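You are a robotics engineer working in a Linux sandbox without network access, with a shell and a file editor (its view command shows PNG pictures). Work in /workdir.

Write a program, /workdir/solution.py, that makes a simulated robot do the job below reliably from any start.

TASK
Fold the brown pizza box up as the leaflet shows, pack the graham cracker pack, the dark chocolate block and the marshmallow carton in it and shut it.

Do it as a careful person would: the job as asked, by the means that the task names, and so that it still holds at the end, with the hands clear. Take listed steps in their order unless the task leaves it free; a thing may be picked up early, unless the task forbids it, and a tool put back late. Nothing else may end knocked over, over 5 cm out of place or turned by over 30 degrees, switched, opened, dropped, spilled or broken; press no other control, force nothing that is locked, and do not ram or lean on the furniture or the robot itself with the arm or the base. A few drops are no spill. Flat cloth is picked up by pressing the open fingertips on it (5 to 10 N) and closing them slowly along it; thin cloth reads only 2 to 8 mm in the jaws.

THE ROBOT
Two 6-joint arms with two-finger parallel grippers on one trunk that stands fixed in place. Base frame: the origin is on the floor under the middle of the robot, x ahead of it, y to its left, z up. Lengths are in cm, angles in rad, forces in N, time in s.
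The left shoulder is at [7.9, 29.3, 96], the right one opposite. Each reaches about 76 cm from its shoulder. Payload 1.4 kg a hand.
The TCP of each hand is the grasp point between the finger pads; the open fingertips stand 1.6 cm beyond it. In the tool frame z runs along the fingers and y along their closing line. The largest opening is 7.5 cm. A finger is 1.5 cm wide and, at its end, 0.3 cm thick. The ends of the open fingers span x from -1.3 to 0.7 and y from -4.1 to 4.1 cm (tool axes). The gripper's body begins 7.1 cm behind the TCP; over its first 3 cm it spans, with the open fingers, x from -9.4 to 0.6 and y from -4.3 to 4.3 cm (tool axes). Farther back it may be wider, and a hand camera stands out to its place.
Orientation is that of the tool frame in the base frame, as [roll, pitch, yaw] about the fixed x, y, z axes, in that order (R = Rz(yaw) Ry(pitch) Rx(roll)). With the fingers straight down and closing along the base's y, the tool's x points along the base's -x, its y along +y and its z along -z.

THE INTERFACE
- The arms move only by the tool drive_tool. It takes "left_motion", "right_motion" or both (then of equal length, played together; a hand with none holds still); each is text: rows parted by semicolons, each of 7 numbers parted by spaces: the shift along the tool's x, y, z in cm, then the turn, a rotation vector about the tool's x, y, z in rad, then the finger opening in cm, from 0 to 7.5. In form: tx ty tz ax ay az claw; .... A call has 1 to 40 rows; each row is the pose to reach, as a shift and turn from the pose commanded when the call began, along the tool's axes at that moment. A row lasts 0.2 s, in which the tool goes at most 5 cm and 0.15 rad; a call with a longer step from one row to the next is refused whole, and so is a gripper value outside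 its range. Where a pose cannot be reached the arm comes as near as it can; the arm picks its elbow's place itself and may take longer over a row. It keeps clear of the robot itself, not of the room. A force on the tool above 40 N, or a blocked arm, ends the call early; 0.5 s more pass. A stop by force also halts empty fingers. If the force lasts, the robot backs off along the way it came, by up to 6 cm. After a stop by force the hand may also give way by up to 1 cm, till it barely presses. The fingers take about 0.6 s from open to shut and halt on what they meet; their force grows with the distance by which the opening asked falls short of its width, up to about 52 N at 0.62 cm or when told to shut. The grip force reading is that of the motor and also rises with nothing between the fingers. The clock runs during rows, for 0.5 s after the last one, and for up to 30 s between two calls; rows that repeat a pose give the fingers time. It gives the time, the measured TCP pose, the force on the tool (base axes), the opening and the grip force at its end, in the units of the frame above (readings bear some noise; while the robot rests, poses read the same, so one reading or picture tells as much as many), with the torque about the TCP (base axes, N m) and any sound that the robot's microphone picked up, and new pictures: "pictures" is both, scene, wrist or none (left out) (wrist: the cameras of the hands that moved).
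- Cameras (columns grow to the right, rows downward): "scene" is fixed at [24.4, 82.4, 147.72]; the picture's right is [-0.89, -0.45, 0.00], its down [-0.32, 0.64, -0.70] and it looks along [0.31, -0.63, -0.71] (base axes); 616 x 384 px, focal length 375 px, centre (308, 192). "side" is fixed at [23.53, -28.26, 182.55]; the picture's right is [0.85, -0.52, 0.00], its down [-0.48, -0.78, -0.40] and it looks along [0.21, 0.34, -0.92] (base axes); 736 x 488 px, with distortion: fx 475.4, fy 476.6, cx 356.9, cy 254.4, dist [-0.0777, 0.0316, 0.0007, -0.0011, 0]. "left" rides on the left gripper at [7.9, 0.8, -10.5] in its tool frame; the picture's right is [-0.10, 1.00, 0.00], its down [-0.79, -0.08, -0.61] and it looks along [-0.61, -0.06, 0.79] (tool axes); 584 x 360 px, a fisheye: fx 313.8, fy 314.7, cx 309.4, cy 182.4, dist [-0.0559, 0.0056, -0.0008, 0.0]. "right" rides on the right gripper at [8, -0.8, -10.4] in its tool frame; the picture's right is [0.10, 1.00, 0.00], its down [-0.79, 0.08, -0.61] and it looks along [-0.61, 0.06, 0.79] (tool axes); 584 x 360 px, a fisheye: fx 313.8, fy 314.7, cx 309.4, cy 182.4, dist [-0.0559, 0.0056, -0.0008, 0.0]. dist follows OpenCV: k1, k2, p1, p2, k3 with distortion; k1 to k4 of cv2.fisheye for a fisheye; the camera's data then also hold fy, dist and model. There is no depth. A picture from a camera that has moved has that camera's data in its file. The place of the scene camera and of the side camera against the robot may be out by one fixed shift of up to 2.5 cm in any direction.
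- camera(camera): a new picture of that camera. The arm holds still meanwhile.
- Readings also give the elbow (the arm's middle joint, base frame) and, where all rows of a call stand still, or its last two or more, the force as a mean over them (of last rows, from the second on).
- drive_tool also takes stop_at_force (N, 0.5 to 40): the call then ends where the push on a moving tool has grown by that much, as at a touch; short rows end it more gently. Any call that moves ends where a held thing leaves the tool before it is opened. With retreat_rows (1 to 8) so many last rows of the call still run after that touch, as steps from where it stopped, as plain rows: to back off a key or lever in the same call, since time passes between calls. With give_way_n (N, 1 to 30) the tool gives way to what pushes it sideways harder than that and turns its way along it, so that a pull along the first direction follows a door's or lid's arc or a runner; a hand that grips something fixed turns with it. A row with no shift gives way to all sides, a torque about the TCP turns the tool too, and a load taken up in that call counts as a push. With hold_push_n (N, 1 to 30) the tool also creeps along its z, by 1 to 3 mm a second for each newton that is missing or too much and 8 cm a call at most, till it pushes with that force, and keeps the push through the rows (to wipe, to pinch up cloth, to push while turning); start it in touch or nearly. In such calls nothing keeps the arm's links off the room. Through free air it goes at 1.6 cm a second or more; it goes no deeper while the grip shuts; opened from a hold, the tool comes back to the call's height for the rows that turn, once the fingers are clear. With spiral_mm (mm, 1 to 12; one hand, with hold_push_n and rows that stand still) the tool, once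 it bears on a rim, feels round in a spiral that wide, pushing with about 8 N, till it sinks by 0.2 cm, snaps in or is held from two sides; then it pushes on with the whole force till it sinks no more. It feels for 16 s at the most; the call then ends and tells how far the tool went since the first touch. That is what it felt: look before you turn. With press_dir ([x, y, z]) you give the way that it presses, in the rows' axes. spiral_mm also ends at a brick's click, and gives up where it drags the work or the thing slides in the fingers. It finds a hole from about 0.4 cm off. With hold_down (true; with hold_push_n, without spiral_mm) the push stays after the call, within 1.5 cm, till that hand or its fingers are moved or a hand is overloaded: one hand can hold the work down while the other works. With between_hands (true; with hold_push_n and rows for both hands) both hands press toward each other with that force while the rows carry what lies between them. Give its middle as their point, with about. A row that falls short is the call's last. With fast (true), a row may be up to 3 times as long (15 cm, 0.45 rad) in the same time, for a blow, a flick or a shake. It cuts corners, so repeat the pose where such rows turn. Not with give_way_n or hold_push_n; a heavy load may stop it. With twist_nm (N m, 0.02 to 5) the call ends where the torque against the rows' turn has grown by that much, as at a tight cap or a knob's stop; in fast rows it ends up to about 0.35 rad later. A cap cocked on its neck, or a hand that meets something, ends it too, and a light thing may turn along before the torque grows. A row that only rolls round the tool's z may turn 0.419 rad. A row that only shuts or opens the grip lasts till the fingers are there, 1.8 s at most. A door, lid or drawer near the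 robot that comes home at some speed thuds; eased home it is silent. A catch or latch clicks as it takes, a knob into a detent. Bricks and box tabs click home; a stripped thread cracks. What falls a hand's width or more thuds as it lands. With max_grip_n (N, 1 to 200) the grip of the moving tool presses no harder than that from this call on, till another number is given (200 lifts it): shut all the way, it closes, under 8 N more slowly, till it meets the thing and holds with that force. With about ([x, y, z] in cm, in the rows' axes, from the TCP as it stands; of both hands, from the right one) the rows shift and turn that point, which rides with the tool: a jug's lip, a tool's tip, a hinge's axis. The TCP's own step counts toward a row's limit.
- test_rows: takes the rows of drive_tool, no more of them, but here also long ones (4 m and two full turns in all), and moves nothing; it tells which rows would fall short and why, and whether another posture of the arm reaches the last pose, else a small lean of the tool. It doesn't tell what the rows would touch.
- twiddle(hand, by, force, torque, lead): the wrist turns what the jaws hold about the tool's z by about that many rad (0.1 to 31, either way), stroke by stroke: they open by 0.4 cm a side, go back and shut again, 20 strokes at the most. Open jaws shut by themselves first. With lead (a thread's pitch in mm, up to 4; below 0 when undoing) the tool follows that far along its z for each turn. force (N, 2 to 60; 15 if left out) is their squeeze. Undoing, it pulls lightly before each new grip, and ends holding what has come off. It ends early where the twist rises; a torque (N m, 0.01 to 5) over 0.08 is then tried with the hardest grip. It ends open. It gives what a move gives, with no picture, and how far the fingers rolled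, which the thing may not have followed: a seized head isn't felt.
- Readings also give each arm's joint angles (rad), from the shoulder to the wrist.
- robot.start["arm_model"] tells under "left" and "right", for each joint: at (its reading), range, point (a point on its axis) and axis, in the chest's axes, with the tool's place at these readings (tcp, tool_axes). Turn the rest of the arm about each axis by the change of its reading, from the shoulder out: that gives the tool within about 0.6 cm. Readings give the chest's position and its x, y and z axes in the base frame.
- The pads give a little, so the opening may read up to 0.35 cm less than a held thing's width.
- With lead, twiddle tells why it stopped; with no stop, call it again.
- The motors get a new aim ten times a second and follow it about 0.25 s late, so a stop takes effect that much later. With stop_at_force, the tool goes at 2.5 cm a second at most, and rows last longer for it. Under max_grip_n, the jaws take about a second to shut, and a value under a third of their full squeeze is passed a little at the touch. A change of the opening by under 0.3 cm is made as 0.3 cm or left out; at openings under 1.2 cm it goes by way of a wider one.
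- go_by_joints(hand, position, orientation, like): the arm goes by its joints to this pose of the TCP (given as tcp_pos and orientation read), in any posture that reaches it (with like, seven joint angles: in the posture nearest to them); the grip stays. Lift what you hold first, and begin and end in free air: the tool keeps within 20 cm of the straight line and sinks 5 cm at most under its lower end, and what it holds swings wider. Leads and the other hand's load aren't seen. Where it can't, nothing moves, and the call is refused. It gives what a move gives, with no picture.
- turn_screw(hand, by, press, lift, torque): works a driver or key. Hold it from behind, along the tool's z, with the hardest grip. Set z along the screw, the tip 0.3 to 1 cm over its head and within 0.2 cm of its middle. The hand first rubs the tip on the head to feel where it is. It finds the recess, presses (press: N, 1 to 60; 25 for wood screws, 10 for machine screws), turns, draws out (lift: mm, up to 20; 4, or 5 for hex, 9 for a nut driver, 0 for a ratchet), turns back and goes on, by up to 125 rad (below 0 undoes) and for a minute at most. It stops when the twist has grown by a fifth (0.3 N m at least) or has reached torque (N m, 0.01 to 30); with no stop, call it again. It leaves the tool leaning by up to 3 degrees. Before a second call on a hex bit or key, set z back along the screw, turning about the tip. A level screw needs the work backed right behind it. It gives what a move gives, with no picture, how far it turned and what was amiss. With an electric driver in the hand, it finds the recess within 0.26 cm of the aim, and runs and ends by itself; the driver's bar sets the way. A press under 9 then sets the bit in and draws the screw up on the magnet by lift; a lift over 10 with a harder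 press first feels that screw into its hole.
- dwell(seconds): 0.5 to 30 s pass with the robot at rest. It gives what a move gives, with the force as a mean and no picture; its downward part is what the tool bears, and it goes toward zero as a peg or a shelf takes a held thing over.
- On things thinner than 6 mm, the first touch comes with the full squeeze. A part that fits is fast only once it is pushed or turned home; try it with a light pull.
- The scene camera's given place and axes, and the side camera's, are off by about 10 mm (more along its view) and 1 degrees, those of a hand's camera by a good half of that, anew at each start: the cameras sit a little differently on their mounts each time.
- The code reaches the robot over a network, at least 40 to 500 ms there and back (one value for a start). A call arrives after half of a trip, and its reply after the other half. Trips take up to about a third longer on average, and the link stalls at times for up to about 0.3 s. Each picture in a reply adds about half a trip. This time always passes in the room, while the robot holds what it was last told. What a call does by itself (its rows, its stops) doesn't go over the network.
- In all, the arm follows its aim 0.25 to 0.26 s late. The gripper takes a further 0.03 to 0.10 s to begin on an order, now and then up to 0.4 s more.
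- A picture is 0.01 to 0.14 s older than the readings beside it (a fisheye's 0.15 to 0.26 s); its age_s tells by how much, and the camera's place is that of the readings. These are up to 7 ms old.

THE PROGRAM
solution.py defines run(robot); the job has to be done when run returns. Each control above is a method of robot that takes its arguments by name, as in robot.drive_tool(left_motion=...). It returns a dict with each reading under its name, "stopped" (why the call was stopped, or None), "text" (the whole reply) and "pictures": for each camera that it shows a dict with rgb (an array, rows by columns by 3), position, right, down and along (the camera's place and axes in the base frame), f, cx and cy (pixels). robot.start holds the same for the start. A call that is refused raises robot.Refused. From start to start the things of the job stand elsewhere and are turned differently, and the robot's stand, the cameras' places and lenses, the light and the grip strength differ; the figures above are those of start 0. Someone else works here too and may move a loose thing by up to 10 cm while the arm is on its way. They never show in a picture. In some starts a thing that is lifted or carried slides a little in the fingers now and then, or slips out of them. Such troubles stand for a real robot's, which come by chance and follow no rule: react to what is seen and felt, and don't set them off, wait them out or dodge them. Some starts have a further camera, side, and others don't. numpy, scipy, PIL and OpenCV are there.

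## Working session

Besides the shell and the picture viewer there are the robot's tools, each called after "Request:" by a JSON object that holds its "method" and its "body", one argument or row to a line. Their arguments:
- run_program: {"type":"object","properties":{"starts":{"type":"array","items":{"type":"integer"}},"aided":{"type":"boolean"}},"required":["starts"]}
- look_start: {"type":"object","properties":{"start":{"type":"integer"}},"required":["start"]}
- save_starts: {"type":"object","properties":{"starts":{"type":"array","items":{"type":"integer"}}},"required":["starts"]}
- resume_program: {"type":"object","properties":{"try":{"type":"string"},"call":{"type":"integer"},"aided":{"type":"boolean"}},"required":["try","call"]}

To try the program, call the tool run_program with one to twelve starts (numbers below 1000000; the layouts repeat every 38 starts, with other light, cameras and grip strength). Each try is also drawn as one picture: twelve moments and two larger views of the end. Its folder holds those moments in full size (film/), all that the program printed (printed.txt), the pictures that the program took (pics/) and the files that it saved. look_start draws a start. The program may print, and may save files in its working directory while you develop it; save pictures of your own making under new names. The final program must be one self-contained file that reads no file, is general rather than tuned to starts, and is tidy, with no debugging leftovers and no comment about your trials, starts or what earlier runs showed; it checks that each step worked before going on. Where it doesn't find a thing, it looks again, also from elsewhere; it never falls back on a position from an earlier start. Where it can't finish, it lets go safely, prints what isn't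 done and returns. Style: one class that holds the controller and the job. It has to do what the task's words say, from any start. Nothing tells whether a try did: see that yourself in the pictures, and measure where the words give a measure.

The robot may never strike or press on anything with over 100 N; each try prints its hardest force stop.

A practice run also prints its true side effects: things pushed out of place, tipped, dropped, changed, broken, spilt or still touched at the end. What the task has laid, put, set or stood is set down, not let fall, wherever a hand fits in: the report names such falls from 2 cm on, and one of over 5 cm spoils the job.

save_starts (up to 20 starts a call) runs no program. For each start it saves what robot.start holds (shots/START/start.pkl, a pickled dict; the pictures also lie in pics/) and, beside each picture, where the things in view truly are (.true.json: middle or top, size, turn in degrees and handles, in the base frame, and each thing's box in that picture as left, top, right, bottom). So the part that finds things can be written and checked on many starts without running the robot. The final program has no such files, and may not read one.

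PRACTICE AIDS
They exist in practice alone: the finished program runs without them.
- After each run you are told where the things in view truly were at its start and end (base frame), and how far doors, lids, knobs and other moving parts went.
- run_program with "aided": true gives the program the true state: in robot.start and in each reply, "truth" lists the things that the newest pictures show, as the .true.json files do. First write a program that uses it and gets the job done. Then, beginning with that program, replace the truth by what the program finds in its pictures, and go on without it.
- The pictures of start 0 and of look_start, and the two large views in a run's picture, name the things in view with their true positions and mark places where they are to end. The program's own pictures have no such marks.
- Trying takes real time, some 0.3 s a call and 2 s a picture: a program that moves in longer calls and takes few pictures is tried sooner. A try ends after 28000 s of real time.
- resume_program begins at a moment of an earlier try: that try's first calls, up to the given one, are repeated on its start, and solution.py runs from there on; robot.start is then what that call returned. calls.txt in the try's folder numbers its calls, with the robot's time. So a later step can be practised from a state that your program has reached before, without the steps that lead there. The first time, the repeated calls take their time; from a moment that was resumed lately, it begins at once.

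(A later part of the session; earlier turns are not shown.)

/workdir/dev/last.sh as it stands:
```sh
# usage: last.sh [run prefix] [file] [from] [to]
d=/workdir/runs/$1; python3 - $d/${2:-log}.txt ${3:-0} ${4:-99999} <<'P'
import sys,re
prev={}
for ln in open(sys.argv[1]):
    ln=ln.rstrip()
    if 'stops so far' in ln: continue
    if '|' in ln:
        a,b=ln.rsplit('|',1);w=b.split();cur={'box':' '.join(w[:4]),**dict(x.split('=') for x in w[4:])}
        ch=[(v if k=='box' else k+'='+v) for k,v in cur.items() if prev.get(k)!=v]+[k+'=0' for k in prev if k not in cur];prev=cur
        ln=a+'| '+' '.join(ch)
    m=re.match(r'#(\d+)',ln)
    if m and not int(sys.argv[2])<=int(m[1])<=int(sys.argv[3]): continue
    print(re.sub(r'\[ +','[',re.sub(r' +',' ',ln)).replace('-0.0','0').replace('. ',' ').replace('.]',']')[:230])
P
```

```bash
cd /workdir; cat src/d_see.py
```

```text
    # ------------------------------------------------------------ seeing

    def value(self, name):
        return self.state[SLOTS[name]]

    def assume(self, name, value=None, doubt=0.):
        """Sets an unknown, or keeps its value, and forgets how well it was known."""
        slots = SLOTS[name]
        if value is not None:
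            self.state[slots] = value
        self.spread[slots], self.spread[:, slots] = 0, 0
        self.spread[slots, slots] = np.square(doubt)

    def estimates(self):
        return self.state.copy(), self.spread.copy()

    def plates(self, thing):
        """R and t of each plate of a thing, in the room."""
        x, y, yaw = self.value(thing)
        if thing == 'box':
            R, t = map(np.array, zip(*panel_frames(self.folds).values()))
        elif thing == 'leaflet':
            R, t = turn(0, LEAFLET_SLOPE)[None], -LEAFLET_HALF[1] * Y[None]
        else:
            R, t = np.eye(3)[None], (PLATES[thing][1] + CARD * (thing in self.packed)) * Z[None]
        return turn(2, yaw) @ R, t @ turn(2, yaw).T + (x, y, self.table)

    def picture(self, camera):
        self.cameras[camera] = self.develop(camera, self.call('camera', camera=camera)['pictures'][camera])
        return self.cameras[camera]

    def overview(self):
        """New pictures of the fixed cameras, with the arms out of their way."""
        self.park(*HANDS)
        return [self.picture(camera) for camera in self.fixed]

    def develop(self, camera, picture):
        picture = {**picture, **colour_maps(picture['rgb']), 'name': camera, 'pose': pose_of(picture)}
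        if camera in HANDS:
            (offset, mount), (position, axes) = self.mounts[camera], picture['pose']
            picture['joints'] = self.bent(camera, inverse(camera, position - axes @ mount.T @ offset, axes @ mount.T))
        border = np.linspace(self.top, np.roll(self.top, -1, 0), 20, axis=1).reshape(-1, 2)
        border = self.project(picture, np.c_[border, np.full(len(border), self.table)]).astype(np.int32)
        picture['box'] *= cv2.fillPoly(np.uint8(picture['table']), [border], 1)
        return picture

    def camera_pose(self, picture):
        name, errors, shake = picture['name'], self.value(picture['name']), self.value('shake')
        if name in HANDS:
            (p, R, *_), (Rm, tm), (offset, mount) = chain(name, picture['joints'] + errors[:6]), self.mounting(name), self.mounts[name]
            position, axes = Rm @ (p + R @ (offset + errors[12:15])) + tm, Rm @ R @ rotation(errors[15:]) @ mount
        else:
            position, axes = picture['pose'][0] + errors[:3], picture['pose'][1] @ rotation(errors[3:])
        return position + shake[:3], axes @ rotation(shake[3:])

    def project(self, picture, points):
        position, axes = self.camera_pose(picture)
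        return pixels(picture, (points - position) @ axes)

    def over_table(self, picture, points):
        """Which points a camera sees against the table's top."""
        eye = self.camera_pose(picture)[0]
        return outside(self.top, eye + (points - eye) * (self.table - eye[2]) / np.minimum(points[:, 2:] - eye[2], -.1)) < -1

    def silhouette(self, picture, thing):
        """Points of a thing's outline in a picture: their plates' numbers, places on these, in the room, and the way out."""
        (outlines, half), (plate, local, out), (R, t) = PLATES[thing], RIMS[thing], self.plates(thing)
        eye, out, normal = self.camera_pose(picture)[0], apply(R[plate], out), R[plate, :, 2]
        rays = apply(R[plate], local) + t[plate] - eye
        side = np.sign((rays * normal).sum(1) * (rays * out).sum(1))[:, None]
        local, rays = local - side * half * Z, rays - side * half * normal
        away = unit(np.cross(np.cross(normal, out), rays))
        away *= np.sign((away * (out - side * normal)).sum(1))[:, None]
        free = sample(np.ones(picture['table'].shape, bool), self.project(picture, eye + rays))
        for outline, Rp, tp in zip(outlines, R, t):
            start, way = (eye - tp) @ Rp, (rays + .55 * away) @ Rp
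            for face in (-half, half):
                free &= outside(outline, start + (face - start[2]) / (way[:, 2:] + 1e-9) * way) > .05
        return plate[free], local[free], eye + rays[free], away[free]

    def shadow(self, picture, thing):
        """The pixels that a thing covers, and its rims' points in the picture and in the room."""
        (R, t), (plate, local, _) = self.plates(thing), RIMS[thing]
        points = apply(R[plate], local) + t[plate]
        uv, mask = self.project(picture, points), np.zeros(picture['table'].shape, np.uint8)
        for outline in np.split(np.rint(8 * uv).astype(np.int32), np.flatnonzero(np.diff(plate)) + 1):
            cv2.fillPoly(mask, [outline], 1, shift=3)
        return mask, uv, points

    def slopes(self, function, slots):
        """The derivatives of a function of the estimates."""
        first, columns = function(), []
        for slot in slots:
            self.state[slot] += 1e-4
            columns.append((function() - first) / 1e-4)
            self.state[slot] -= 1e-4
        return np.stack(columns, -1)

    def correct(self, before, slots, slopes, misses, noise, scale):
        """A robust Kalman step from the earlier estimates, with misses measured at the present ones."""
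        (state, spread), known = before, np.isfinite(misses)
        slopes, left = slopes[known], misses[known]
        misses = left + slopes @ (self.state - state)[slots]
        for loosening in (9, 3, 1, 1):
            weighted = slopes.T / (noise ** 2 * (1 + (left / scale / loosening) ** 2))
            gain = spread[:, slots] @ np.linalg.inv(np.eye(len(slots)) + weighted @ slopes @ spread[np.ix_(slots, slots)])
            step = gain @ weighted @ misses
            left = misses - slopes @ step[slots]
        spread = spread - gain @ weighted @ slopes @ spread[slots]
        self.state, self.spread = state + step, (spread + spread.T) / 2

    def fit(self, picture, thing, shake=1):
        """Brings the estimates in line with a thing's outline; gives the number of points that agree, below zero if it is not there."""
        self.assume('shake', 0, np.multiply(UNKNOWNS['shake'], shake if thing == 'box' else 2))
        before = self.estimates()
        slots = np.concatenate([SLOTS[name] for name in ('shake', thing, *((picture['name'], 'table', *PANELS) if thing == 'box' else ()))])
        slots, widest = slots[self.spread[slots, slots] > 0], None
        while widest is None or widest > 3:
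            plate, local, points, away = self.silhouette(picture, thing)
            if len(plate) < 6:
                self.state, self.spread = before
                return 0
            uv = self.project(picture, points)
            along = unit(self.project(picture, points + .01 * np.cross(away, unit(points - self.camera_pose(picture)[0]))) - uv)
            normals = along[:, ::-1] * [1, -1]
            normals *= np.sign((normals * (self.project(picture, points + .01 * away) - uv)).sum(1))[:, None]

            def outward():
                R, t = self.plates(thing)
                return (self.project(picture, apply(R[plate], local) + t[plate]) * normals).sum(1)

            slopes = self.slopes(outward, slots)
            widths = np.clip(3 * np.sqrt((slopes @ before[1][np.ix_(slots, slots)] * slopes).sum(1)), 3, 60)
            widest = max(widths.max(), 6) if widest is None else max(widest / 2, 3)
            misses = find_edges(picture, thing, uv, normals, np.minimum(widths + 2, widest))
            self.correct(before, slots, slopes, misses, max(1, widest / 6) * np.sqrt(1 + len(plate) / 60), max(1, widest / 5))
        mask, margin = self.shadow(picture, thing)[0], (4 + .25 * picture['f'] / length(points - self.camera_pose(picture)[0]))[:, None] * normals
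        missing = sample((picture[thing] < 0) & (cv2.erode(mask, np.ones((5, 5))) > 0), uv - margin)
        spilling = sample((picture[thing] > 0) & (mask == 0) & (picture['smooth'][..., 1] > 45), uv + margin) & self.over_table(picture, points)
        agree, deny = (np.abs(misses) < 2).sum(), (missing | spilling & (thing != 'leaflet')).sum()
        if agree < 6 or deny > .4 * agree:
            self.state, self.spread = before
            return -deny if deny > 8 else 0
        self.assume('shake', 0)
        return agree

    def fit_fingers(self, hand, pictures):
        """The open fingertips, which stay dark while the ground behind them changes, tell how a hand's camera is mounted."""
        image, half = np.quantile([picture['smooth'].max(-1) for picture in pictures], .7, axis=0), 3.9
        slots, (offset, mount) = SLOTS[hand][12:], self.mounts[hand]

        def corners():
            errors = self.value(hand)
            return pixels(pictures[0], (np.array([(.7, -half, 1.6), (.7, half, 1.6)]) - offset - errors[12:15]) @ rotation(errors[15:]) @ mount)

        misses = np.array([find_fingertip(image, uv) - uv for uv in corners()]).ravel()
        slopes = self.slopes(corners, slots).reshape(4, -1)
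        expected = 4 * np.eye(4) + slopes @ self.spread[np.ix_(slots, slots)] @ slopes.T
        if misses @ np.linalg.solve(expected, misses) < 20:
            self.correct((self.state, self.spread), slots, slopes, misses, 1.5, np.sqrt(np.diag(expected)))

    def search(self, thing, pictures, poses, step):
        """Puts a thing at the one of many poses at which its colour best fills its outline, on bare table; gives the score."""
        origin, yaw, scores = np.r_[self.value(thing)[:2], 0], self.value(thing)[2], np.zeros(len(poses))
        (plate, local, out), (R, t) = RIMS[thing], self.plates(thing)
        for picture in pictures:
            if thing == 'box' and max(self.folds.values()) > 5:
                points, away = self.silhouette(picture, thing)[2:]
            else:
                free = np.all([outside(outline, local + out) > .3 for outline in PLATES[thing][0]], 0)
                points, away = (apply(R[plate], local) + t[plate])[free], apply(R[plate], out)[free]
            every, evidence = max(1, len(points) // 30), cv2.blur(picture[thing], (3, 3))
            for offset, weight in ((-.8 * step, 1), (1.4 * step, -1)):
                marks = (points + offset * away - origin)[::every] @ turn(2, yaw)
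                for part in np.array_split(np.arange(len(poses)), len(poses) // 5000 + 1):
                    moved = marks @ np.swapaxes(turn(2, poses[part, 2]), 1, 2) + (poses[part] * [1, 1, 0])[:, None]
                    scores[part] += weight * sample(evidence, self.project(picture, moved)).sum(1) / max(len(marks), 30) / 2
        self.assume(thing, poses[scores.argmax()], (step, step, .1))
        return scores.max()

    def coverage(self, pictures):
        """The area of card in the pictures that the box covers, less the table that it would hide, and the edges that its rims meet."""
        total = 0
        for picture in pictures:
            mask, uv, points = self.shadow(picture, 'box')
            total += cv2.mean(picture['box'], mask)[0] * cv2.countNonZero(mask) * (1.2 * (picture['pose'][0][2] - self.table) / picture['f']) ** 2
            total += (sample(picture['edges'], uv) - .4) @ np.clip(2 * (points[:, 2] - self.table - 1.5), 0, 2)
        return total

    def align(self, pictures, names):
        """Climbs to the place, and the angles of these creases, at which the box covers its card best; gives the coverage, less a toll for straying."""
        units, best, guess = np.eye(len(self.state)), self.coverage(pictures), self.state
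        bends = {name: 8 * units[SLOTS[name][0]] for name in names if width_of(name) > 1}
        bends = [*bends.values(), *(bends[a] - bends[b] for a, b in combinations(bends, 2) if {a, b} <= set(FRONT) or {a, b} <= set(LID))]
        for steps, margin in (((2,), 2), ((.75, 1.5, 2.25, 3), 4), ((1,), 1), ((.75, 1.5), 3), ((.4,), .4)):
            last = -np.inf
            while best > last:
                last = best
                for way in bends + list(units[SLOTS['box']] * np.c_[[1, 1, .05]]) * (len(steps) == 1):
                    first = self.state
                    for step in np.outer(steps, (1, -1)).ravel():
                        kept, self.state = self.state, first + step * way
                        covered = self.coverage(pictures) - np.square((self.state - guess) / 12).sum()
                        best, self.state = (covered, self.state) if covered > best + margin else (best, kept)
        return best

    def find(self, thing, pictures, near=None):
        """Searches for a thing round its last place, or on the whole table, and fits it; tells if it is there."""
        before, step = self.estimates(), 1 if thing in SNACKS or near else 2
        if near:
            poses = self.value(thing) + np.transpose(grid(*[np.arange(-near, near + .1)] * 2, np.radians(np.arange(-42, 43, 6))))
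        else:
            yaws = np.arange(0, 180, 10) if thing in SNACKS else np.arange(-180, 180, 6)
            spots = np.transpose(grid(np.arange(14, 95, step), np.arange(-60, 60, step)))
            seen = [sample(cv2.dilate(picture[thing], np.ones((5, 5))), self.project(picture, np.c_[spots, np.full(len(spots), self.table + 1)])) > 0 for picture in pictures]
            spots = spots[np.any(seen, 0)]
            poses = np.c_[np.repeat(spots, len(yaws), 0), np.tile(np.radians(yaws), len(spots))]
        if len(poses) and self.search(thing, pictures, poses, step) > .5 and self.confirm(thing, pictures):
            return True
        self.state, self.spread = before
        return False

    def confirm(self, thing, pictures):
        """Fits a thing in each picture; tells if enough of its outline agrees."""
        counts = np.array([self.fit(picture, thing) for picture in pictures])
        return counts.clip(0).sum() > max(12, -2 * counts.clip(None, 0).sum())

    def find_table(self, pictures):
        """The outline of the table's top: round the largest stretch of its colour."""
        xs, ys = np.arange(17., 110), np.arange(-70., 70)
        cells = np.transpose(grid(xs, ys, self.table))
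        bare = np.any([sample(picture['table'], self.project(picture, cells)) for picture in pictures], 0)
        bare = cv2.morphologyEx(bare.reshape(len(xs), -1).astype(np.uint8), cv2.MORPH_OPEN, np.ones((3, 3)))
        _, labels, stats, _ = cv2.connectedComponentsWithStats(bare)
        if stats[1:, 4].max(initial=0) < 500:
            raise RuntimeError('the table is not to be seen')
        bare = np.isin(labels, np.flatnonzero(stats[1:, 4] > stats[1:, 4].max() / 6) + 1)
        bare[:int(np.quantile(bare.argmax(0)[bare.any(0)], .25))] = False
        corners = cells[bare.ravel(), :2]
        self.top = corners[ConvexHull(corners).vertices]

    def viewpoints(self, hand, target, distances=(26, 42), count=500):
        """Free postures in which a hand's camera sees a point of the room just over the fingers."""
        lean, toward, camera, distance = self.chance.uniform((0, 0, 0, distances[0]), (50, 360, 360, distances[1]), (count, 4)).T
        R, (offset, mount) = leaning(lean, toward, camera), self.mounts[hand]
        p = target - apply(R, offset + distance[:, None] * (mount[:, 2] - .25 * mount[:, 1]))
        q = inverse(hand, p, R) - self.value(hand)[:6]
        q = q[(slack(q) > .2) & (p[:, 2] > self.table + 11) & ((p[:, 0] < 48) | ('leaflet' in self.found))]
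        return q[self.room(self.balls(hand, q, 7.5)) > 3.5]

    def view_from(self, hand, ranked):
        """Takes a picture from the first of these postures that the arm gets to; gives a list with it, or an empty one."""
        self.park(OTHER[hand])
        for q in ranked[:4]:
            with suppress(RuntimeError):
                self.travel(hand, q, self.gap[hand])
                return [self.picture(hand)]
        return []

    def lookouts(self, hand, names):
        """Postures from which a hand's camera tells most about the box's place and these creases, the best first."""
        (R, t), moved = self.plates('box'), []
        for slot, step in [*zip(SLOTS['box'], (.3, .3, .02)), *((SLOTS[name], 5) for name in names)]:
            self.state[slot] += step
            moved.append(self.plates('box'))
            self.state[slot] -= step
        middles = [R[k] @ np.r_[PANELS[name][3].mean(0), 0] + t[k] for k, name in enumerate(PANELS) if name in ('base', 'back wall', *names)]

        def worth(q):
            picture = {**self.cameras[hand], 'joints': q}
            plate, local, points, away = self.silhouette(picture, 'box')
            u, v = (self.project(picture, points) - (picture['cx'], picture['cy'])).T
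            scale = (self.over_table(picture, points) & (v < .8 * np.abs(u) - 50)) / length(points - self.camera_pose(picture)[0])
            return sum(np.log(1e-4 + np.square(((apply(Rm[plate], local) + tm[plate] - points) * away).sum(1) * scale).sum()) for Rm, tm in moved)

        return sorted(self.viewpoints(hand, np.mean(middles, 0))[:50], key=lambda q: .3 * length(q - self.joints(hand)) - worth(q))

    def seek(self, thing, pictures):
        """Finds a thing in these pictures, or else by looking over the table with the hands' cameras."""
        self.found.discard(thing)
        spots = [(x, y, self.table) for y in (-20, 10, 40, -45) for x in (55, 35)]
        while not (self.value(thing).any() and self.find(thing, pictures, 12) or self.find(thing, pictures)):
            if not spots:
                raise RuntimeError(f'the {thing} is not to be found')
            spot = spots.pop(0)
            hand = HANDS[spot[1] < 0]
            pictures = self.view_from(hand, self.viewpoints(hand, spot, (36, 48)))
        self.found |= {thing} - {'box'}

    def tour(self, hand):
        """Pictures of the flat blank from unlike postures of an arm."""
        pictures, seen, (origin, Rb) = [], [self.joints(hand)], self.box_frame()
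        self.gap[hand] = 7.5
        for along in (4, 14, -6, 20, 0, -12, 12, 4):
            postures = self.viewpoints(hand, origin + along * Rb[:, 1], (26, 36) if pictures else (38, 44))
            novelty = length((postures[:, None] - seen) * [2, 2, 2, 2, 2, .7]).min(1) * bool(pictures)
            pictures += self.view_from(hand, postures[np.argsort(.3 * length(postures - seen[-1]) - novelty)])
            seen.append(self.joints(hand))
        return pictures

    def calibrate(self, hand, pictures):
        """Learns how an arm and its camera differ from their readings, first roughly; tells if the pictures agree."""
        before = self.estimates()
        for shake in (8, 3, 1):
            rough, (self.state, self.spread) = self.value(hand), (before[0].copy(), before[1].copy())
            self.assume(hand, rough, ARM_ERRORS)
            self.fit_fingers(hand, pictures)
            agreeing = [self.fit(picture, 'box', shake) > 20 for picture in pictures]
        return np.mean(agreeing) > .7

    def survey(self):
        """Finds the table and all that lies on it, and calibrates the arms and cameras on the blank."""
        self.choose_parking()
        self.find_table(self.cameras.values())
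        pictures = self.overview()
        self.seek('box', pictures)
        with suppress(RuntimeError):
            self.seek('leaflet', pictures)
        for hand in HANDS:
            if not self.calibrate(hand, self.tour(hand)):
                self.assume(hand, 0, ARM_ERRORS)
                self.seek('box', self.overview())
                if not self.calibrate(hand, self.tour(hand)):
                    raise RuntimeError(f'the {hand} camera does not agree with the others')
        pictures = self.overview()
        self.find_table(pictures)
        for thing in ['box', *self.found, *SNACKS]:
            self.seek(thing, pictures)

    def measure(self, pictures, guesses):
        """Fits the box, with some creases near the one of the guesses that the pictures bear out best; tells if it is there."""
        place, results = self.box, []
        for guess in guesses:
            self.assume('box', place, (.5, .5, .03))
            for name in PANELS.keys() - self.locked.keys():
                self.assume(name, guess.get(name), 4 if name in guess else 2 * (self.folds[name] != 0))
            results.append((self.align(pictures, guess) - 4 * len(results), self.estimates()))
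        self.state, self.spread = max(results, key=lambda result: result[0])[1]
        return self.confirm('box', pictures)

    def observe(self, guesses=({},)):
        """Finds the box again, from all sides, and measures the creases that have been worked on; checks on the snacks too."""
        guesses = [{name: guess[name] for name in guess if name not in self.locked} for guess in guesses]
        for name, angle in guesses[0].items():
            self.assume(name, angle)
        before, pictures = self.estimates(), self.overview()
        overview = list(pictures)
        for attempt in range(3):
            if not self.measure(pictures, guesses) and attempt:
                self.seek('box', pictures)
            place = self.box
            for hand in HANDS:
                pictures += self.view_from(hand, self.lookouts(hand, guesses[0]))
            self.state, self.spread = before[0].copy(), before[1].copy()
            self.assume('box', place)
            if self.measure(pictures, guesses):
                break
            pictures = self.overview()
            guesses = [{**{name: angle for name, angle in self.folds.items() if angle > 5 and name not in self.locked}, **guess} for guess in guesses]
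        else:
            raise RuntimeError('the box does not look as it should')
        for name in [name for name in SNACKS if name in self.found - self.packed]:
            self.assume(name, doubt=(.5, .5, .05))
            if sum(self.fit(picture, name) for picture in overview) < 0:
                self.seek(name, overview)
```

```bash
cd /workdir; cat src/h_lid.py; cat dev/aid.py; cat solution.py; cat dev/t66.py dev/t67.py; cat dev/rp.py
```

```text
    def posed(self, names, rows):
        """The box's states with these creases at the angles of each row."""
        return [{**self.folds, **dict(zip(names, row))} for row in rows]

    def steady(self, hand, states):
        """Ways to hold the box by a side, near the front, while the lid goes through these states."""
        ways = []
        for wall in ('near side', 'far side'):
            tips, R, (numbers, costs, balls) = self.wall_grips(hand, wall, [-3, 0, -5], states)
            ways += [(costs, [(wall, tips[i], R[i]) for i in numbers], balls)]
        costs, grips, balls = zip(*ways)
        return sum(grips, []), np.concatenate(costs), np.concatenate(balls)

    def plan_lid(self, name):
        """Chooses the hands and postures for raising the lid; gives the cost and the choice."""
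        states = self.posed(LID, np.linspace((18, 12, 36), LID_OVER, 3))
        place, skew, pitch, finger = grid((0, -3, 3), (-10, 0, 10), range(-15, 31, 5), (1, -1))
        low = np.stack([straddling(Y, skew, 25, pitch, finger)] * 2, 1)
        tips, R = pinching('lid flap', states, np.c_[place, 34 + 0 * place, 0 * place], 90 + finger * pitch, finger)
        tips = np.concatenate([place[:, None, None] * X + [(0, 37.5, 8), (0, 37, .6)], tips], 1)
        cost = (pitch / 20) ** 2 + (skew / 8) ** 2 + (place / 5) ** 2 + poor_catch(low[:, 0], Y)
        options = []
        for hand in HANDS:
            total, i, grip = self.best_pair(self.postures(hand, tips, np.concatenate([low, R], 1), 3, cost, touching=LID), self.steady(OTHER[hand], states))
            if i is not None:
                options.append((total, hand, place[i], skew[i], pitch[i], finger[i], grip))
        return self.cheapest(options)

    def raise_lid(self, name, hand, place, skew, pitch, finger, grip):
        """Wedges under the lid's flap, lifts and pinches it, and stands the back wall up by it."""
        R, at = straddling(Y, skew, 25, pitch, finger), pad(LIFT_GAP, finger)
        self.take_wall(OTHER[hand], *grip)
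        start = place * X + 38 * Y + lowest(R, LIFT_GAP, finger) * Z
        self.hover(hand, start + 8 * Z, R, LIFT_GAP, at)
        edge = start - 1.7 * Y
        self.touch(hand, start, R, LIFT_GAP, at)
        self.move(hand, [edge - .2 * Z, edge], R, LIFT_GAP, [-Y, -3 * Y], at, 1.2)
        # the three creases, the fingertip's distance from the last one, the hand's roll, the push along and across the flap
        stages = np.array([(1, 1, 16, 4.3, 32, -3, 1.5), (3, 2, 26, 3.8, 38, -2, 1.5), (7, 5, 33, 3, 38, -1, 1), (12, 9, 36, 2.4, 35, 0, 1), (18, 12, 36, 2, 28, 0, 1)])
        Rp, tp = map(np.array, zip(*(panel_frames(folds)['lid flap'] for folds in self.posed(LID, stages))))
        tips = apply(Rp, np.c_[place + 0 * stages[:, 3], 32 + stages[:, 3], 0 * stages[:, 3] - CARD / 2]) + tp
        frames = Rp @ np.array([Y, X, Z]).T
        self.shove(hand, tips, straddling(Y, skew, stages[:, 4], pitch, finger), LIFT_GAP, at, apply(frames, stages[:, [5, 5, 6]] * [1, 0, 1]), frames, [(1, 1, 2)] * len(tips))
        states = self.posed(LID, np.linspace((18, 12, 36), LID_OVER, 10))
        tips, R = pinching('lid flap', states, (place, 34, 0), 90 + finger * pitch, finger)
        self.pinch(hand, tips[[0] * 4], R[0], (3.4, 1.8, .4, .4), finger=finger)
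        self.move(hand, tips, R, 0, speed=2)
        self.call('dwell', seconds=15)
        tips, R = pinching('lid flap', self.posed(LID, np.linspace(LID_OVER, (45, 15, 22), 5)), (place, 34, 0), 90 + finger * pitch, finger)
        self.move(hand, tips, R, 0, speed=1.5)
        self.let_go(hand, tips[-1], R[-1])
        self.leave_wall(OTHER[hand], *grip[1:])

    def let_go(self, hand, tip, R, gap=4.5):
        """Opens a pinch slowly and draws the fingers back."""
        self.move(hand, [tip] * 3, R, [.8, 2, gap], speed=.4)
        self.move(hand, tip - 5 * R[:, 2], R, gap)

    def plan_twist(self, name):
        """Chooses how to pinch a flap of the raised lid and bend it over, and how the lid leans meanwhile."""
        point, bearings, firsts, last, leans = self.twisting(name)
        bearing, finger = grid(bearings, (1, -1))
        rest, names, ways, options = [self.folds[crease] for crease in LID[:2]], (*LID[:2], name), {hand: [] for hand in HANDS}, []
        for first in self.folds[name] + np.array(firsts):
            for lean in leans:
                states = self.posed(names, [(*rest, self.folds[name])] * 2 + list(np.linspace((*rest, first), (*lean, last), 5)))
                tips, R = pinching(name, states, np.tile(point, (len(bearing), 1)), bearing, finger)
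                R[:, :2] = R[:, 2:3]
                pushed = [{**folds, 'lid flap': -35} if name not in LID and folds[name] > 100 else folds for folds in states]
                tips[:, 0] -= 6 * R[:, 0, :, 2]
                cost = ((bearing - bearings[0]) / 40) ** 2 + ((sum(lean) - sum(rest)) / 60) ** 2 + ((first - self.folds[name]) / 35) ** 2
                for hand in HANDS:
                    found = self.postures(hand, tips, R, np.array([6, 6, 1, 1, 1, 1, 1]), cost, pushed, LID + (name,), best=2, stepwise=True)
                    ways[hand] += [(cost, (bearing[i], finger[i], states[2:]), balls) for i, cost, balls in zip(*found)]
        for hand in HANDS:
            if ways[hand]:
                costs, choices, balls = zip(*sorted(ways[hand], key=lambda way: way[0])[:8])
                total, choice, grip = self.best_pair((choices, np.array(costs), np.array(balls)), self.steady(OTHER[hand], choices[0][2][::4]))
                if choice:
                    options.append((total, hand, *choice, grip))
        return self.cheapest(options)

    @staticmethod
    def twisting(name):
        """Where a flap of the lid is pinched, from which bearings, how far it may be turned beforehand and is turned, and the lid's leans."""
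        out = PANELS[name][1]
        if name == 'lid flap':
            return (0, 34, 0), 90 + np.array([0, 10, -10, 20, -20, 30, -30, 40, -40]), (0,), 118, [(5, 5), (15, 5), (25, 5), (35, 0), (45, -10)]
        return ((PANELS[name][2] + 3.5) * out + 28 * Y, 90 - out[0] * np.array([10, -10, 0, 20, 30, 40]), (0, 15, 30), 156,
                [(35, 5), (50, 5), (65, 10), (80, 15)])

    def twist(self, name, hand, bearing, finger, states, grip):
        """Pinches a wing or the flap of the raised lid, bends it over, and holds it there for the crease to set."""
        point, names = self.twisting(name)[0], (*LID[:2], name)
        first, last = (np.array([state[crease] for crease in names]) for state in states[::4])
        tips, R = pinching(name, [self.folds] + self.posed(names, np.linspace(first, last, 12)), point, bearing, finger)
        self.take_wall(OTHER[hand], *grip)
        self.hover(hand, tips[0] - 6 * R[1, :, 2], R[1], 6.5)
        self.move(hand, tips[0], R[1], 6.5)
        self.pinch(hand, tips[[0, 0, 1]], R[1])
        self.move(hand, tips[1:], R[1:], 0, speed=1.5)
        self.call('dwell', seconds=5 if name in LID else 20)
        rest = 1 + round(11 * max(0, .6 * last[2] - first[2]) / (last[2] - first[2]))
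        self.move(hand, tips[:rest - 1:-1], R[:rest - 1:-1], 0, speed=1.2)
        self.let_go(hand, tips[rest], R[rest], 3)
        self.leave_wall(OTHER[hand], *grip[1:])
import sys,os,pickle,re,time,traceback,importlib
for k in('OMP_NUM_THREADS','OPENBLAS_NUM_THREADS'): os.environ[k]='1'
from full import *
np.set_printoptions(precision=1,suppress=True,linewidth=200)
TN={n:'brown pizza box '+n.replace('near','left').replace('far','right').replace('wing','lid wing') for n in PANELS}
AB={n:''.join(w[0] for w in n.split()) for n in [*PANELS,*SNACKS,'box','leaflet']};AB['far wing']='fW';AB['near wing']='nW'
class Aid(BoxJob):
    """the job, logged against the truth; can go on from a saved moment"""
    KEEP=('robot','saved','log','mv','until')
    def __init__(s,robot,run=None,n0=0,until=None,blind=False):
        s.log=open('log.txt','w',buffering=1);s.mv=open('moves.txt','w',buffering=1);s.saved={};s.until=until;s.robot=robot
        if run:
            s.__dict__.update(pickle.load(open('/workdir/runs/%s/state%d.pkl'%(run,n0),'rb')))
            s.cameras={h:{**c,'table':np.zeros(c['shape'],bool)} for h,c in s.cameras.items()}
        else:
            s.nc=0;s.T={};s.TT={};s.take(robot.start)
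            if blind: robot.start['pictures'].pop('side',0);s.say('NO SIDE CAMERA')
            BoxJob.__init__(s,robot)
        s.t0=time.time()
    def say(s,*a): print('#%d'%s.nc,*a,file=s.log);print('#%d'%s.nc,*a,file=s.mv)
    def take(s,r):
        for t in (r.get('truth') or []): s.T[t['name']]=t;s.TT[t['name']]=s.nc
    def call(s,control,**a):
        try: r=BoxJob.call(s,control,**a)
        finally: s.nc+=1
        for ln in r['text'].split('\n'):
            if not re.match(r'(time_s|(left|right)_(tcp|ori|wrist|moment|finger|gripper|joint|elbow)|chest|(left|right) joints allow|truth|taken|stops so far|(left|right)_mean)',ln) and ln.strip(): s.say('  >>',ln[:200])
        s.take(r);return r
    def save(s):
        d={k:v for k,v in s.__dict__.items() if k not in s.KEEP}
        d['cameras']={h:{**{k:v for k,v in c.items() if np.ndim(v) <2 or k=='pose'},'shape':c['table'].shape} if 0 else {**{k:v for k,v in c.items() if not(isinstance(v,np.ndarray) and v.size>100)},'shape':c['table'].shape} for h,c in s.cameras.items()}
        d['readings']={k:v for k,v in s.readings.items() if k not in('pictures','truth')}
        pickle.dump(d,open('state%d.pkl'%s.nc,'wb'))
    def true(s):
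        t=s.T.get('brown pizza box')
        if not t: return ''
        return '%.1f %.1f y%.0f t%.0f '%(*t['centre'][:2],t['yaw'],t['tilt'])+' '.join(f"{AB[n]}={s.T[TN[n]]['now']:.0f}" for n in PANELS if TN[n] in s.T and abs(s.T[TN[n]]['now'])>.5)
    def errs(s):
        t=s.T.get('brown pizza box')
        if not t: return 'est %s '%s.box+' '.join('%s=%.0f'%(AB[n],a) for n,a in s.folds.items() if a)
        o='e[%.1f %.1f %.1f]'%(*(s.box[:2]-t['centre'][:2]),np.degrees(s.box[2])-t['yaw'])
        o+=''.join(' %s%+.0f'%(AB[n],s.folds[n]-s.T[TN[n]]['now']) for n in PANELS if TN[n] in s.T and abs(s.folds[n]-s.T[TN[n]]['now'])>3)
        for n in SNACKS:
            if n in s.found and n in s.T:
                e=s.value(n)[:2]-s.T[n]['centre'][:2]-(s.box[:2]-t['centre'][:2]);a=(np.degrees(s.value(n)[2])-s.T[n]['yaw']+90)%180-90
                if length(e)>.8 or abs(a)>5: o+=' %s%s%.0f'%(AB[n],e,a)
        return o
    def drive(s,h,q,*a,**k):
        try: BoxJob.drive(s,h,q,*a,**k)
        finally:
            f=sys._getframe(1)
            while f.f_code.co_name in('move','press','pinch','touch'): f=f.f_back
            at=sys._getframe(1).f_locals.get('at',TIP);at=np.reshape(at,(-1,3))[-1];want=sys._getframe(1).f_locals.get('tips')
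            if f.f_code.co_name!='travel': print('#%d'%s.nc,h[0],f.f_code.co_name,'' if want is None else np.reshape(want,(-1,3))[-1],'at',s.tip(h,at)[0],'F',*np.round(s.readings[h+'_wrist_force']).astype(int),'g%.2f'%s.readings[h+'_finger_gap'],s.lag(h),'|',s.true(),file=s.mv)
    def lag(s,h):
        if h not in s.aim: return ''
        p,R=s.read_pose(h);d=length(p-s.aim[h][0]);return 'L%.0f/%.2f'%(d,length(rotvec(R.T@s.aim[h][1]))) if d>7 else ''
    def picture(s,c):
        p=BoxJob.picture(s,c);p['nc']=s.nc;print(s.nc,c,*p.get('joints',[]),file=open('taken.txt','a'));return p
    def hover(s,h,*a,**k):
        b=s.box
        try: BoxJob.hover(s,h,*a,**k)
        finally: print('#%d'%s.nc,h[0],'glance',s.lastfit,(s.box-b)*[1,1,57],s.errs(),file=s.mv)
    def fit(s,p,t,*a):
        s.lastfit=BoxJob.fit(s,p,t,*a);s.__dict__.setdefault('fits',[]).append(int(s.lastfit));return s.lastfit
    def observe(s,*a):
        s.fits=[]
        try: BoxJob.observe(s,*a)
        finally: s.say('  seen',s.errs(),s.fits if len(s.fits)>12 or min(s.fits,default=0)<0 else '','|',s.true());s.save()
    def survey(s):
        s.fits=[]
        try: BoxJob.survey(s)
        finally: s.say('survey',s.errs(),'z%.2f'%s.table,s.fits[20:28],s.fits[44:],'|',s.true());s.save()
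    def seek(s,n,p):
        try: BoxJob.seek(s,n,p)
        finally:
            if s.finished: t=s.T.get(n,{});s.say('  sought',AB[n],s.value(n),t.get('centre'),t.get('yaw'),t.get('tilt'))
    def locate(s,*N):
        s.fits=[]
        try: BoxJob.locate(s,*N);s.say('  located',*['%s%s%s t%s'%(AB[n],'' if n in s.packed else ' OUT',s.snack_pose(n)[0],s.T.get(n,{}).get('tilt')) for n in N],s.errs(),s.fits)
        finally: s.save()
    def arrange(s,t,planner,ideal):
        def p():
            r=planner();s.cost=r[0];return r
        return BoxJob.arrange(s,t,p,ideal)
    def attempt(s,action,*a):
        if s.until and s.until in action.__name__+' '+a[0]: raise KeyboardInterrupt
        s.say('%s %s'%(action.__name__,AB[a[0]]),*([a[1],a[2]] if action.__name__=='slide' else ['c%.0f'%getattr(s,'cost',0),a[1][0]]),'t=%.0f/%.0f'%(s.readings['time_s'],time.time()-s.t0))
        def run(*a):
            try: action(*a)
            except RuntimeError as e: s.say('  TROUBLE',e,[f.name+':%d'%f.lineno for f in traceback.extract_tb(e.__traceback__)[1:4]],'|',s.true());raise
        BoxJob.attempt(s,run,*a)
    def go(s):
        try: s.work()
        except KeyboardInterrupt: pass
        except Exception: s.say(traceback.format_exc()[-900:])
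        s.say('END t=%.0f/%.0f'%(s.readings['time_s'],time.time()-s.t0),len(s.finished),'|',s.true())
import sys;sys.path.insert(0,'/workdir/dev')
from aid import *
def run(robot):
    x=[t for t in robot.start['truth'] if t['name']=='brown pizza box'][0]['centre']
    Aid(robot,blind=x[1]>24 or x[0]>48.5 and x[1]<10.5).go()
from rp import *
run='082_start31';b=restore(run,684);P=pics(b,run,666,706)
print([(p['nc'],p['name']) for p in P])
H=[p for p in P if p['name'] in HANDS][2:6]
sheet([draw(b,p,('marshmallow carton',)) for p in H[:3]]+[draw(b,p,('marshmallow carton',),'marshmallow carton') for p in H[:3]])
for p in H[:3]:
    m=b.shadow(p,'marshmallow carton')[0]>0;s=p['smooth'][m];l=np.log(s+6);warm=l[:,0]-l[:,2];lush=l[:,1]-(l[:,0]+l[:,2])/2
    print(p['nc'],m.sum(),np.median(s,0),np.percentile(np.degrees(np.arctan2(lush,warm)),[10,50,90]),np.percentile(np.hypot(lush,warm),[10,50,90])*100,(p['marshmallow carton'][m]>0).mean(),p['table'].mean())
from rp import *
A=cv2.imread('/workdir/view/b.png')[...,::-1][:360]
run='082_start1';b=restore(run,700);P=pics(b,run,700,737)
print([(p['nc'],p['name']) for p in P])
ims=[draw(b,p,()) for p in P if p['nc'] in(702,705,716)]
sheet([A[:,:584],A[:,584:1168],A[:,1168:]]+ims)
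import sys,glob,json,os;sys.path.insert(0,'/workdir/dev')
from aid import *
from cam import start
def pics(b,run,lo,hi):
    d='/workdir/runs/'+run;b.aim={};o=[]
    F=[f for f in sorted(glob.glob(d+'/pics/*.png'),key=lambda f:int(os.path.basename(f).split('_')[0])) if '/000_' not in f]
    L=[l.split() for l in open(d+'/taken.txt')] if os.path.exists(d+'/taken.txt') else [[k+1,f[:-4].split('_')[-1]] for k,f in enumerate(F)]
    for f,l in zip(F[-len(L):],L):
        if lo<=int(l[0])<=hi:
            assert f.endswith(l[1]+'.png')
            p=json.load(open(f[:-3]+'json'));p['rgb']=cv2.imread(f)[...,::-1].copy();p={**b.develop(l[1],p),'nc':int(l[0])}
            if l[2:]: p['joints']=np.array(l[2:],float)
            o.append(p)
    return o
def restore(run,n):
    b=BoxJob.__new__(BoxJob);b.__dict__.update(pickle.load(open(glob.glob('/workdir/runs/%s/state%d.pkl'%(run,n))[0],'rb')));return b
def draw(b,p,things=('box',),maps=None,size=(584,360),crop=None):
    im=p['rgb'].copy()
    if maps: im=np.where(p[maps][...,None]>0,im,np.where(p[maps][...,None]<0,im*[.5,.5,1.2],im*[.3,.8,.3])).clip(0,255).astype(np.uint8)
    k=1
    if crop:
        u,v=b.project(p,np.r_[b.value(things[0])[:2],b.table]).astype(int);w=int(crop*584/360);im=np.pad(im,((400,400),(400,400),(0,0)))[v+400-crop:v+400+crop,u+400-w:u+400+w];o=np.array([u-w,v-crop])
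    else: o=0
    k=np.array(size)/im.shape[1::-1];im=cv2.resize(im,size,interpolation=cv2.INTER_AREA if k[0]<1 else cv2.INTER_CUBIC)
    for t in things:
        for u in b.project(p,b.silhouette(p,t)[2]): cv2.circle(im,tuple(int(x) for x in (u-o+.5)*k),1,(255,0,0),-1)
    cv2.putText(im,'%s %s'%(p.get('nc',''),p['name']),(3,14),0,.5,(255,255,0),1)
    return im
def sheet(ims,cols=3):
    ims=list(ims);ims+=[ims[0]*0]*(-len(ims)%cols)
    cv2.imwrite('/workdir/view/b.png',np.vstack([np.hstack(ims[i:i+cols]) for i in range(0,len(ims),cols)])[...,::-1])
def events(run):
    """(call, step before, true folds) of each observe"""
    d='/workdir/runs/'+run;o=[];step=''
    inv={v:k for k,v in AB.items()}
    for ln in open(d+'/log.txt'):
        w=ln.split()
        if ' t=' in ln and 'END' not in ln: step=w[1]+' '+w[2]
        if len(w)>1 and w[1]=='seen':
            T=dict.fromkeys(PANELS,0.)
            for x in ln.rsplit('|',1)[1].split()[4:]: k,v=x.split('=');T[[n for n in PANELS if AB[n]==k][0]]=float(v)
            o.append((int(w[0][1:]),step,T))
    return o
```

```bash
cd /workdir; bash dev/last.sh 082_start1 moves 696 760 | cut -c1-230; ls runs/082_start1 | head -50
```

```text
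#696 r carry [0 4.8 0.9] at [-0.1 5.1 1 ] F -6 -6 1 g5.24 | 46.3 4.6 y34 t0
#697 r carry [0 4.8 1 ] at [0 5 1.1] F 0 0 1 g6.05 | nbe=85
#698 r carry [0 4.8 10 ] at [-0.1 5 9.6] F -3 -4 -3 g6.05 | 
#700 located gcp[0.1 5.5 1.4] t0 dcb[-0.4 -4.5 1.1] t0 mc[-0.1 -0.6 1.6] t0 e[0.1 -0.3 0.0] [143, 34, 24, 24]
#700 shut_lid l c6 l t=1794/3504
#702 r glance 68 [-0.3 -0 0.1] e[-0.2 -0.4 0.2]
#703 r shut_lid [0 -9.7 3.5] at [-0.1 -9.7 3.2] F 4 1 -2 g0.00 | 
#705 l glance -35 [0 0 0] e[-0.2 -0.4 0.2]
#706 l shut_lid [0 32 5.4] at [0.2 32.3 5.7] F 0 0 2 g2.00 | 
#707 l shut_lid [0 29.5 5.4] at [0.1 30 5.5] F -1 3 1 g2.00 | 46.4 4.5 y34 t0 l=10 lf=78
#708 l shut_lid [0 21.6 16.5] at [-0.2 21.8 16.2] F -1 0 -2 g2.00 | 46.5 4.2 y33 t0 l=14 lf=67
#709 l shut_lid [0 11.7 18.9] at [-0.2 11.8 19 ] F -3 1 0 g2.92 | l=20
#710 l shut_lid [0 5.6 16.6] at [-0.1 5.8 16.6] F -2 1 0 g4.02 | bw=87 l=21
#711 l shut_lid [0 4 13] at [-0 3.7 14 ] F 0 0 2 g6.02 | fbe=90 bw=90 l=32
#712 l shut_lid [0 4.2 10.3] at [-0 3.9 10.9] F -1 0 2 g6.64 | nbe=90 l=44
#713 l shut_lid [0 4.9 8.5] at [0.2 4.3 9.3] F 0 0 3 g6.64 | l=52
#714 r shut_lid [0 -13.7 5.5] at [0.1 -13.8 5.8] F -9 -1 2 g0.00 | 
#716 r glance -40 [0 0 0] e[-0.7 1.2 3.2] fbe-5 l+14 lf+66
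#717 r tuck_flap [0 -7.9 17.3] at [-0.2 -7.9 17.8] F -4 -3 -1 g6.78 | 46.8 3.0 y31 t0 lf=3
#718 r tuck_flap [0 -9.4 13 ] at [-0.1 -9.6 12.8] F 0 1 0 g6.18 | l=68
#719 r tuck_flap [0 -8.5 9.8] at [-0.5 -7.5 9.3] F 0 0 1 g5.29 | l=78
#720 r tuck_flap [0 -7.2 8.8] at [-0.4 -5.5 8.7] F 2 1 2 g4.70 | l=80
#721 r tuck_flap [0 -7.6 7.3] at [-0.4 -5.7 7.8] F 1 1 2 g4.70 | l=84
#722 r tuck_flap [0 -7.9 6.4] at [-0.4 -5.9 6.8] F -1 0 1 g4.67 | l=87
#723 r tuck_flap [0 -3.8 8.8] at [-0.6 -3.2 8.2] F 1 1 2 g7.48 | 47.0 2.6 y31 t0 l=88 lf=-4
#724 r tuck_flap [0 -3.8 5.8] at [0.4 -3 8.1] F -5 0 14 g7.45 L7/0.18 | wt=82 l=89 lf=-35
#726 l withdraw [0.8 7.4 14 ] at [0.8 7.5 13.6] F -1 -1 -3 g6.62 | 47.0 2.5 y32 t0 iw=97 bw=89 l=92 lf=-43
#727 r tuck_flap [0 -3.8 7.8] at [0.3 -3 8.3] F -8 -3 0 g7.48 | l=91 lf=-10
#728 r withdraw [-0.2 -6.6 14 ] at [-0.2 -6.5 13.7] F 7 4 0 g7.51 | nbe=89 fbe=89 bw=86 l=74 lf=-5
#737 seen e[-0.3 0.0 -0.8] ns-3 fbe-3 bw+18 l-21 lf+70 dcb[-0.4 1.7]3 mc[-0.4 1.7]2 gcp[-0.6 1.9]1 [232, 271, 215, 241, -75, -60] | bw=83 l=61 lf=-2
#737 shut_lid l c4 l t=1905/3725
#739 r glance 35 [0.1 -0.3 0.3] e[-0.2 -0.3 -0.5] ns-3 fbe-4 bw+17 l-22 lf+69 dcb[-0.5 2 ]3 mc[-0.5 2 ]2 gcp[-0.7 2.2]1
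#740 r shut_lid [0 -9.7 3.5] at [-0.1 -9.7 3.2] F 8 1 -2 g0.00 | 
#742 l glance -56 [0 0 0] e[-0.2 -0.3 -0.5] ns-3 fbe-4 bw+17 l-22 lf+69 dcb[-0.5 2 ]3 mc[-0.5 2 ]2 gcp[-0.7 2.2]1
#743 l shut_lid [0 3.9 11.2] at [-0 4.2 11.4] F -2 1 1 g1.97 | 
#744 l shut_lid [0 1.4 11.2] at [0 1.7 11.1] F -2 1 0 g1.97 | bw=84 l=63
#745 l shut_lid [0 4.9 8.4] at [0.2 2.4 11.4] F 2 -3 5 g6.40 | 47.0 2.6 y32 t0 bw=86 l=80 nW=91 fW=90 lf=-6
#746 r shut_lid [0 -13.7 5.5] at [0 -13.9 5.9] F -7 0 0 g0.00 | bw=87 l=85
#748 r glance -34 [0 0 0] e[-0.2 -0.4 -0.5] ns-3 fbe-4 bw+4 l-20 fW+3 lf+73 dcb[-0.4 2.1]3 mc[-0.5 2 ]2 gcp[-0.7 2.2]1
#749 r tuck_flap [0 -7.9 17.4] at [-0 -7.8 17.7] F -2 -2 0 g6.83 | l=80
#750 r tuck_flap [0 -9.4 13.1] at [-0.1 -9.6 13.2] F -3 -2 1 g6.21 | l=81
#751 r tuck_flap [0 -8.5 9.8] at [-0.9 -7.6 9.4] F 0 0 0 g5.21 | l=83
#752 r tuck_flap [0 -7.2 8.8] at [-0.7 -5.4 8.7] F -1 1 1 g4.51 | l=84
#753 r tuck_flap [0 -7.6 7.3] at [-0.6 -5.6 7.5] F 1 0 0 g4.51 | l=88
#754 r tuck_flap [0 -7.9 6.4] at [-0.7 -6 6.6] F 0 0 2 g4.81 | bw=88 l=91
#755 r tuck_flap [0 -3.8 8.8] at [-0.7 -3.8 8 ] F -1 -1 0 g7.51 | nbe=90 l=90 lf=7
#756 r tuck_flap [0 -3.8 5.8] at [-0.8 -3.8 6.9] F -3 -3 14 g7.51 | l=89 lf=30
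#758 l withdraw [0.6 5.4 14 ] at [0.4 5.4 13.8] F 0 1 -2 g6.48 | 47.0 2.7 y31 t0 bw=90 l=88 lf=29
#759 r tuck_flap [0 -3.8 7.8] at [0.1 -4.1 7.5] F 0 -1 -1 g7.51 | 47.0 2.7 y32 t0 bw=88 l=90 lf=18
#760 r withdraw [0.1 -4.7 14 ] at [0.1 -4.8 13.6] F -1 -1 -3 g7.51 | nbe=89 bw=86 l=74 lf=9
calls.txt
film
film.png
log.txt
moves.txt
pics
printed.txt
solution.py
state108.pkl
state127.pkl
state145.pkl
state163.pkl
state195.pkl
state223.pkl
state252.pkl
state281.pkl
state299.pkl
state323.pkl
state347.pkl
state377.pkl
state413.pkl
state43.pkl
state436.pkl
state459.pkl
state478.pkl
state511.pkl
state529.pkl
state547.pkl
state573.pkl
state591.pkl
state61.pkl
state617.pkl
state643.pkl
state655.pkl
state667.pkl
state688.pkl
state700.pkl
state737.pkl
state769.pkl
state77.pkl
state801.pkl
state833.pkl
state856.pkl
taken.txt
```

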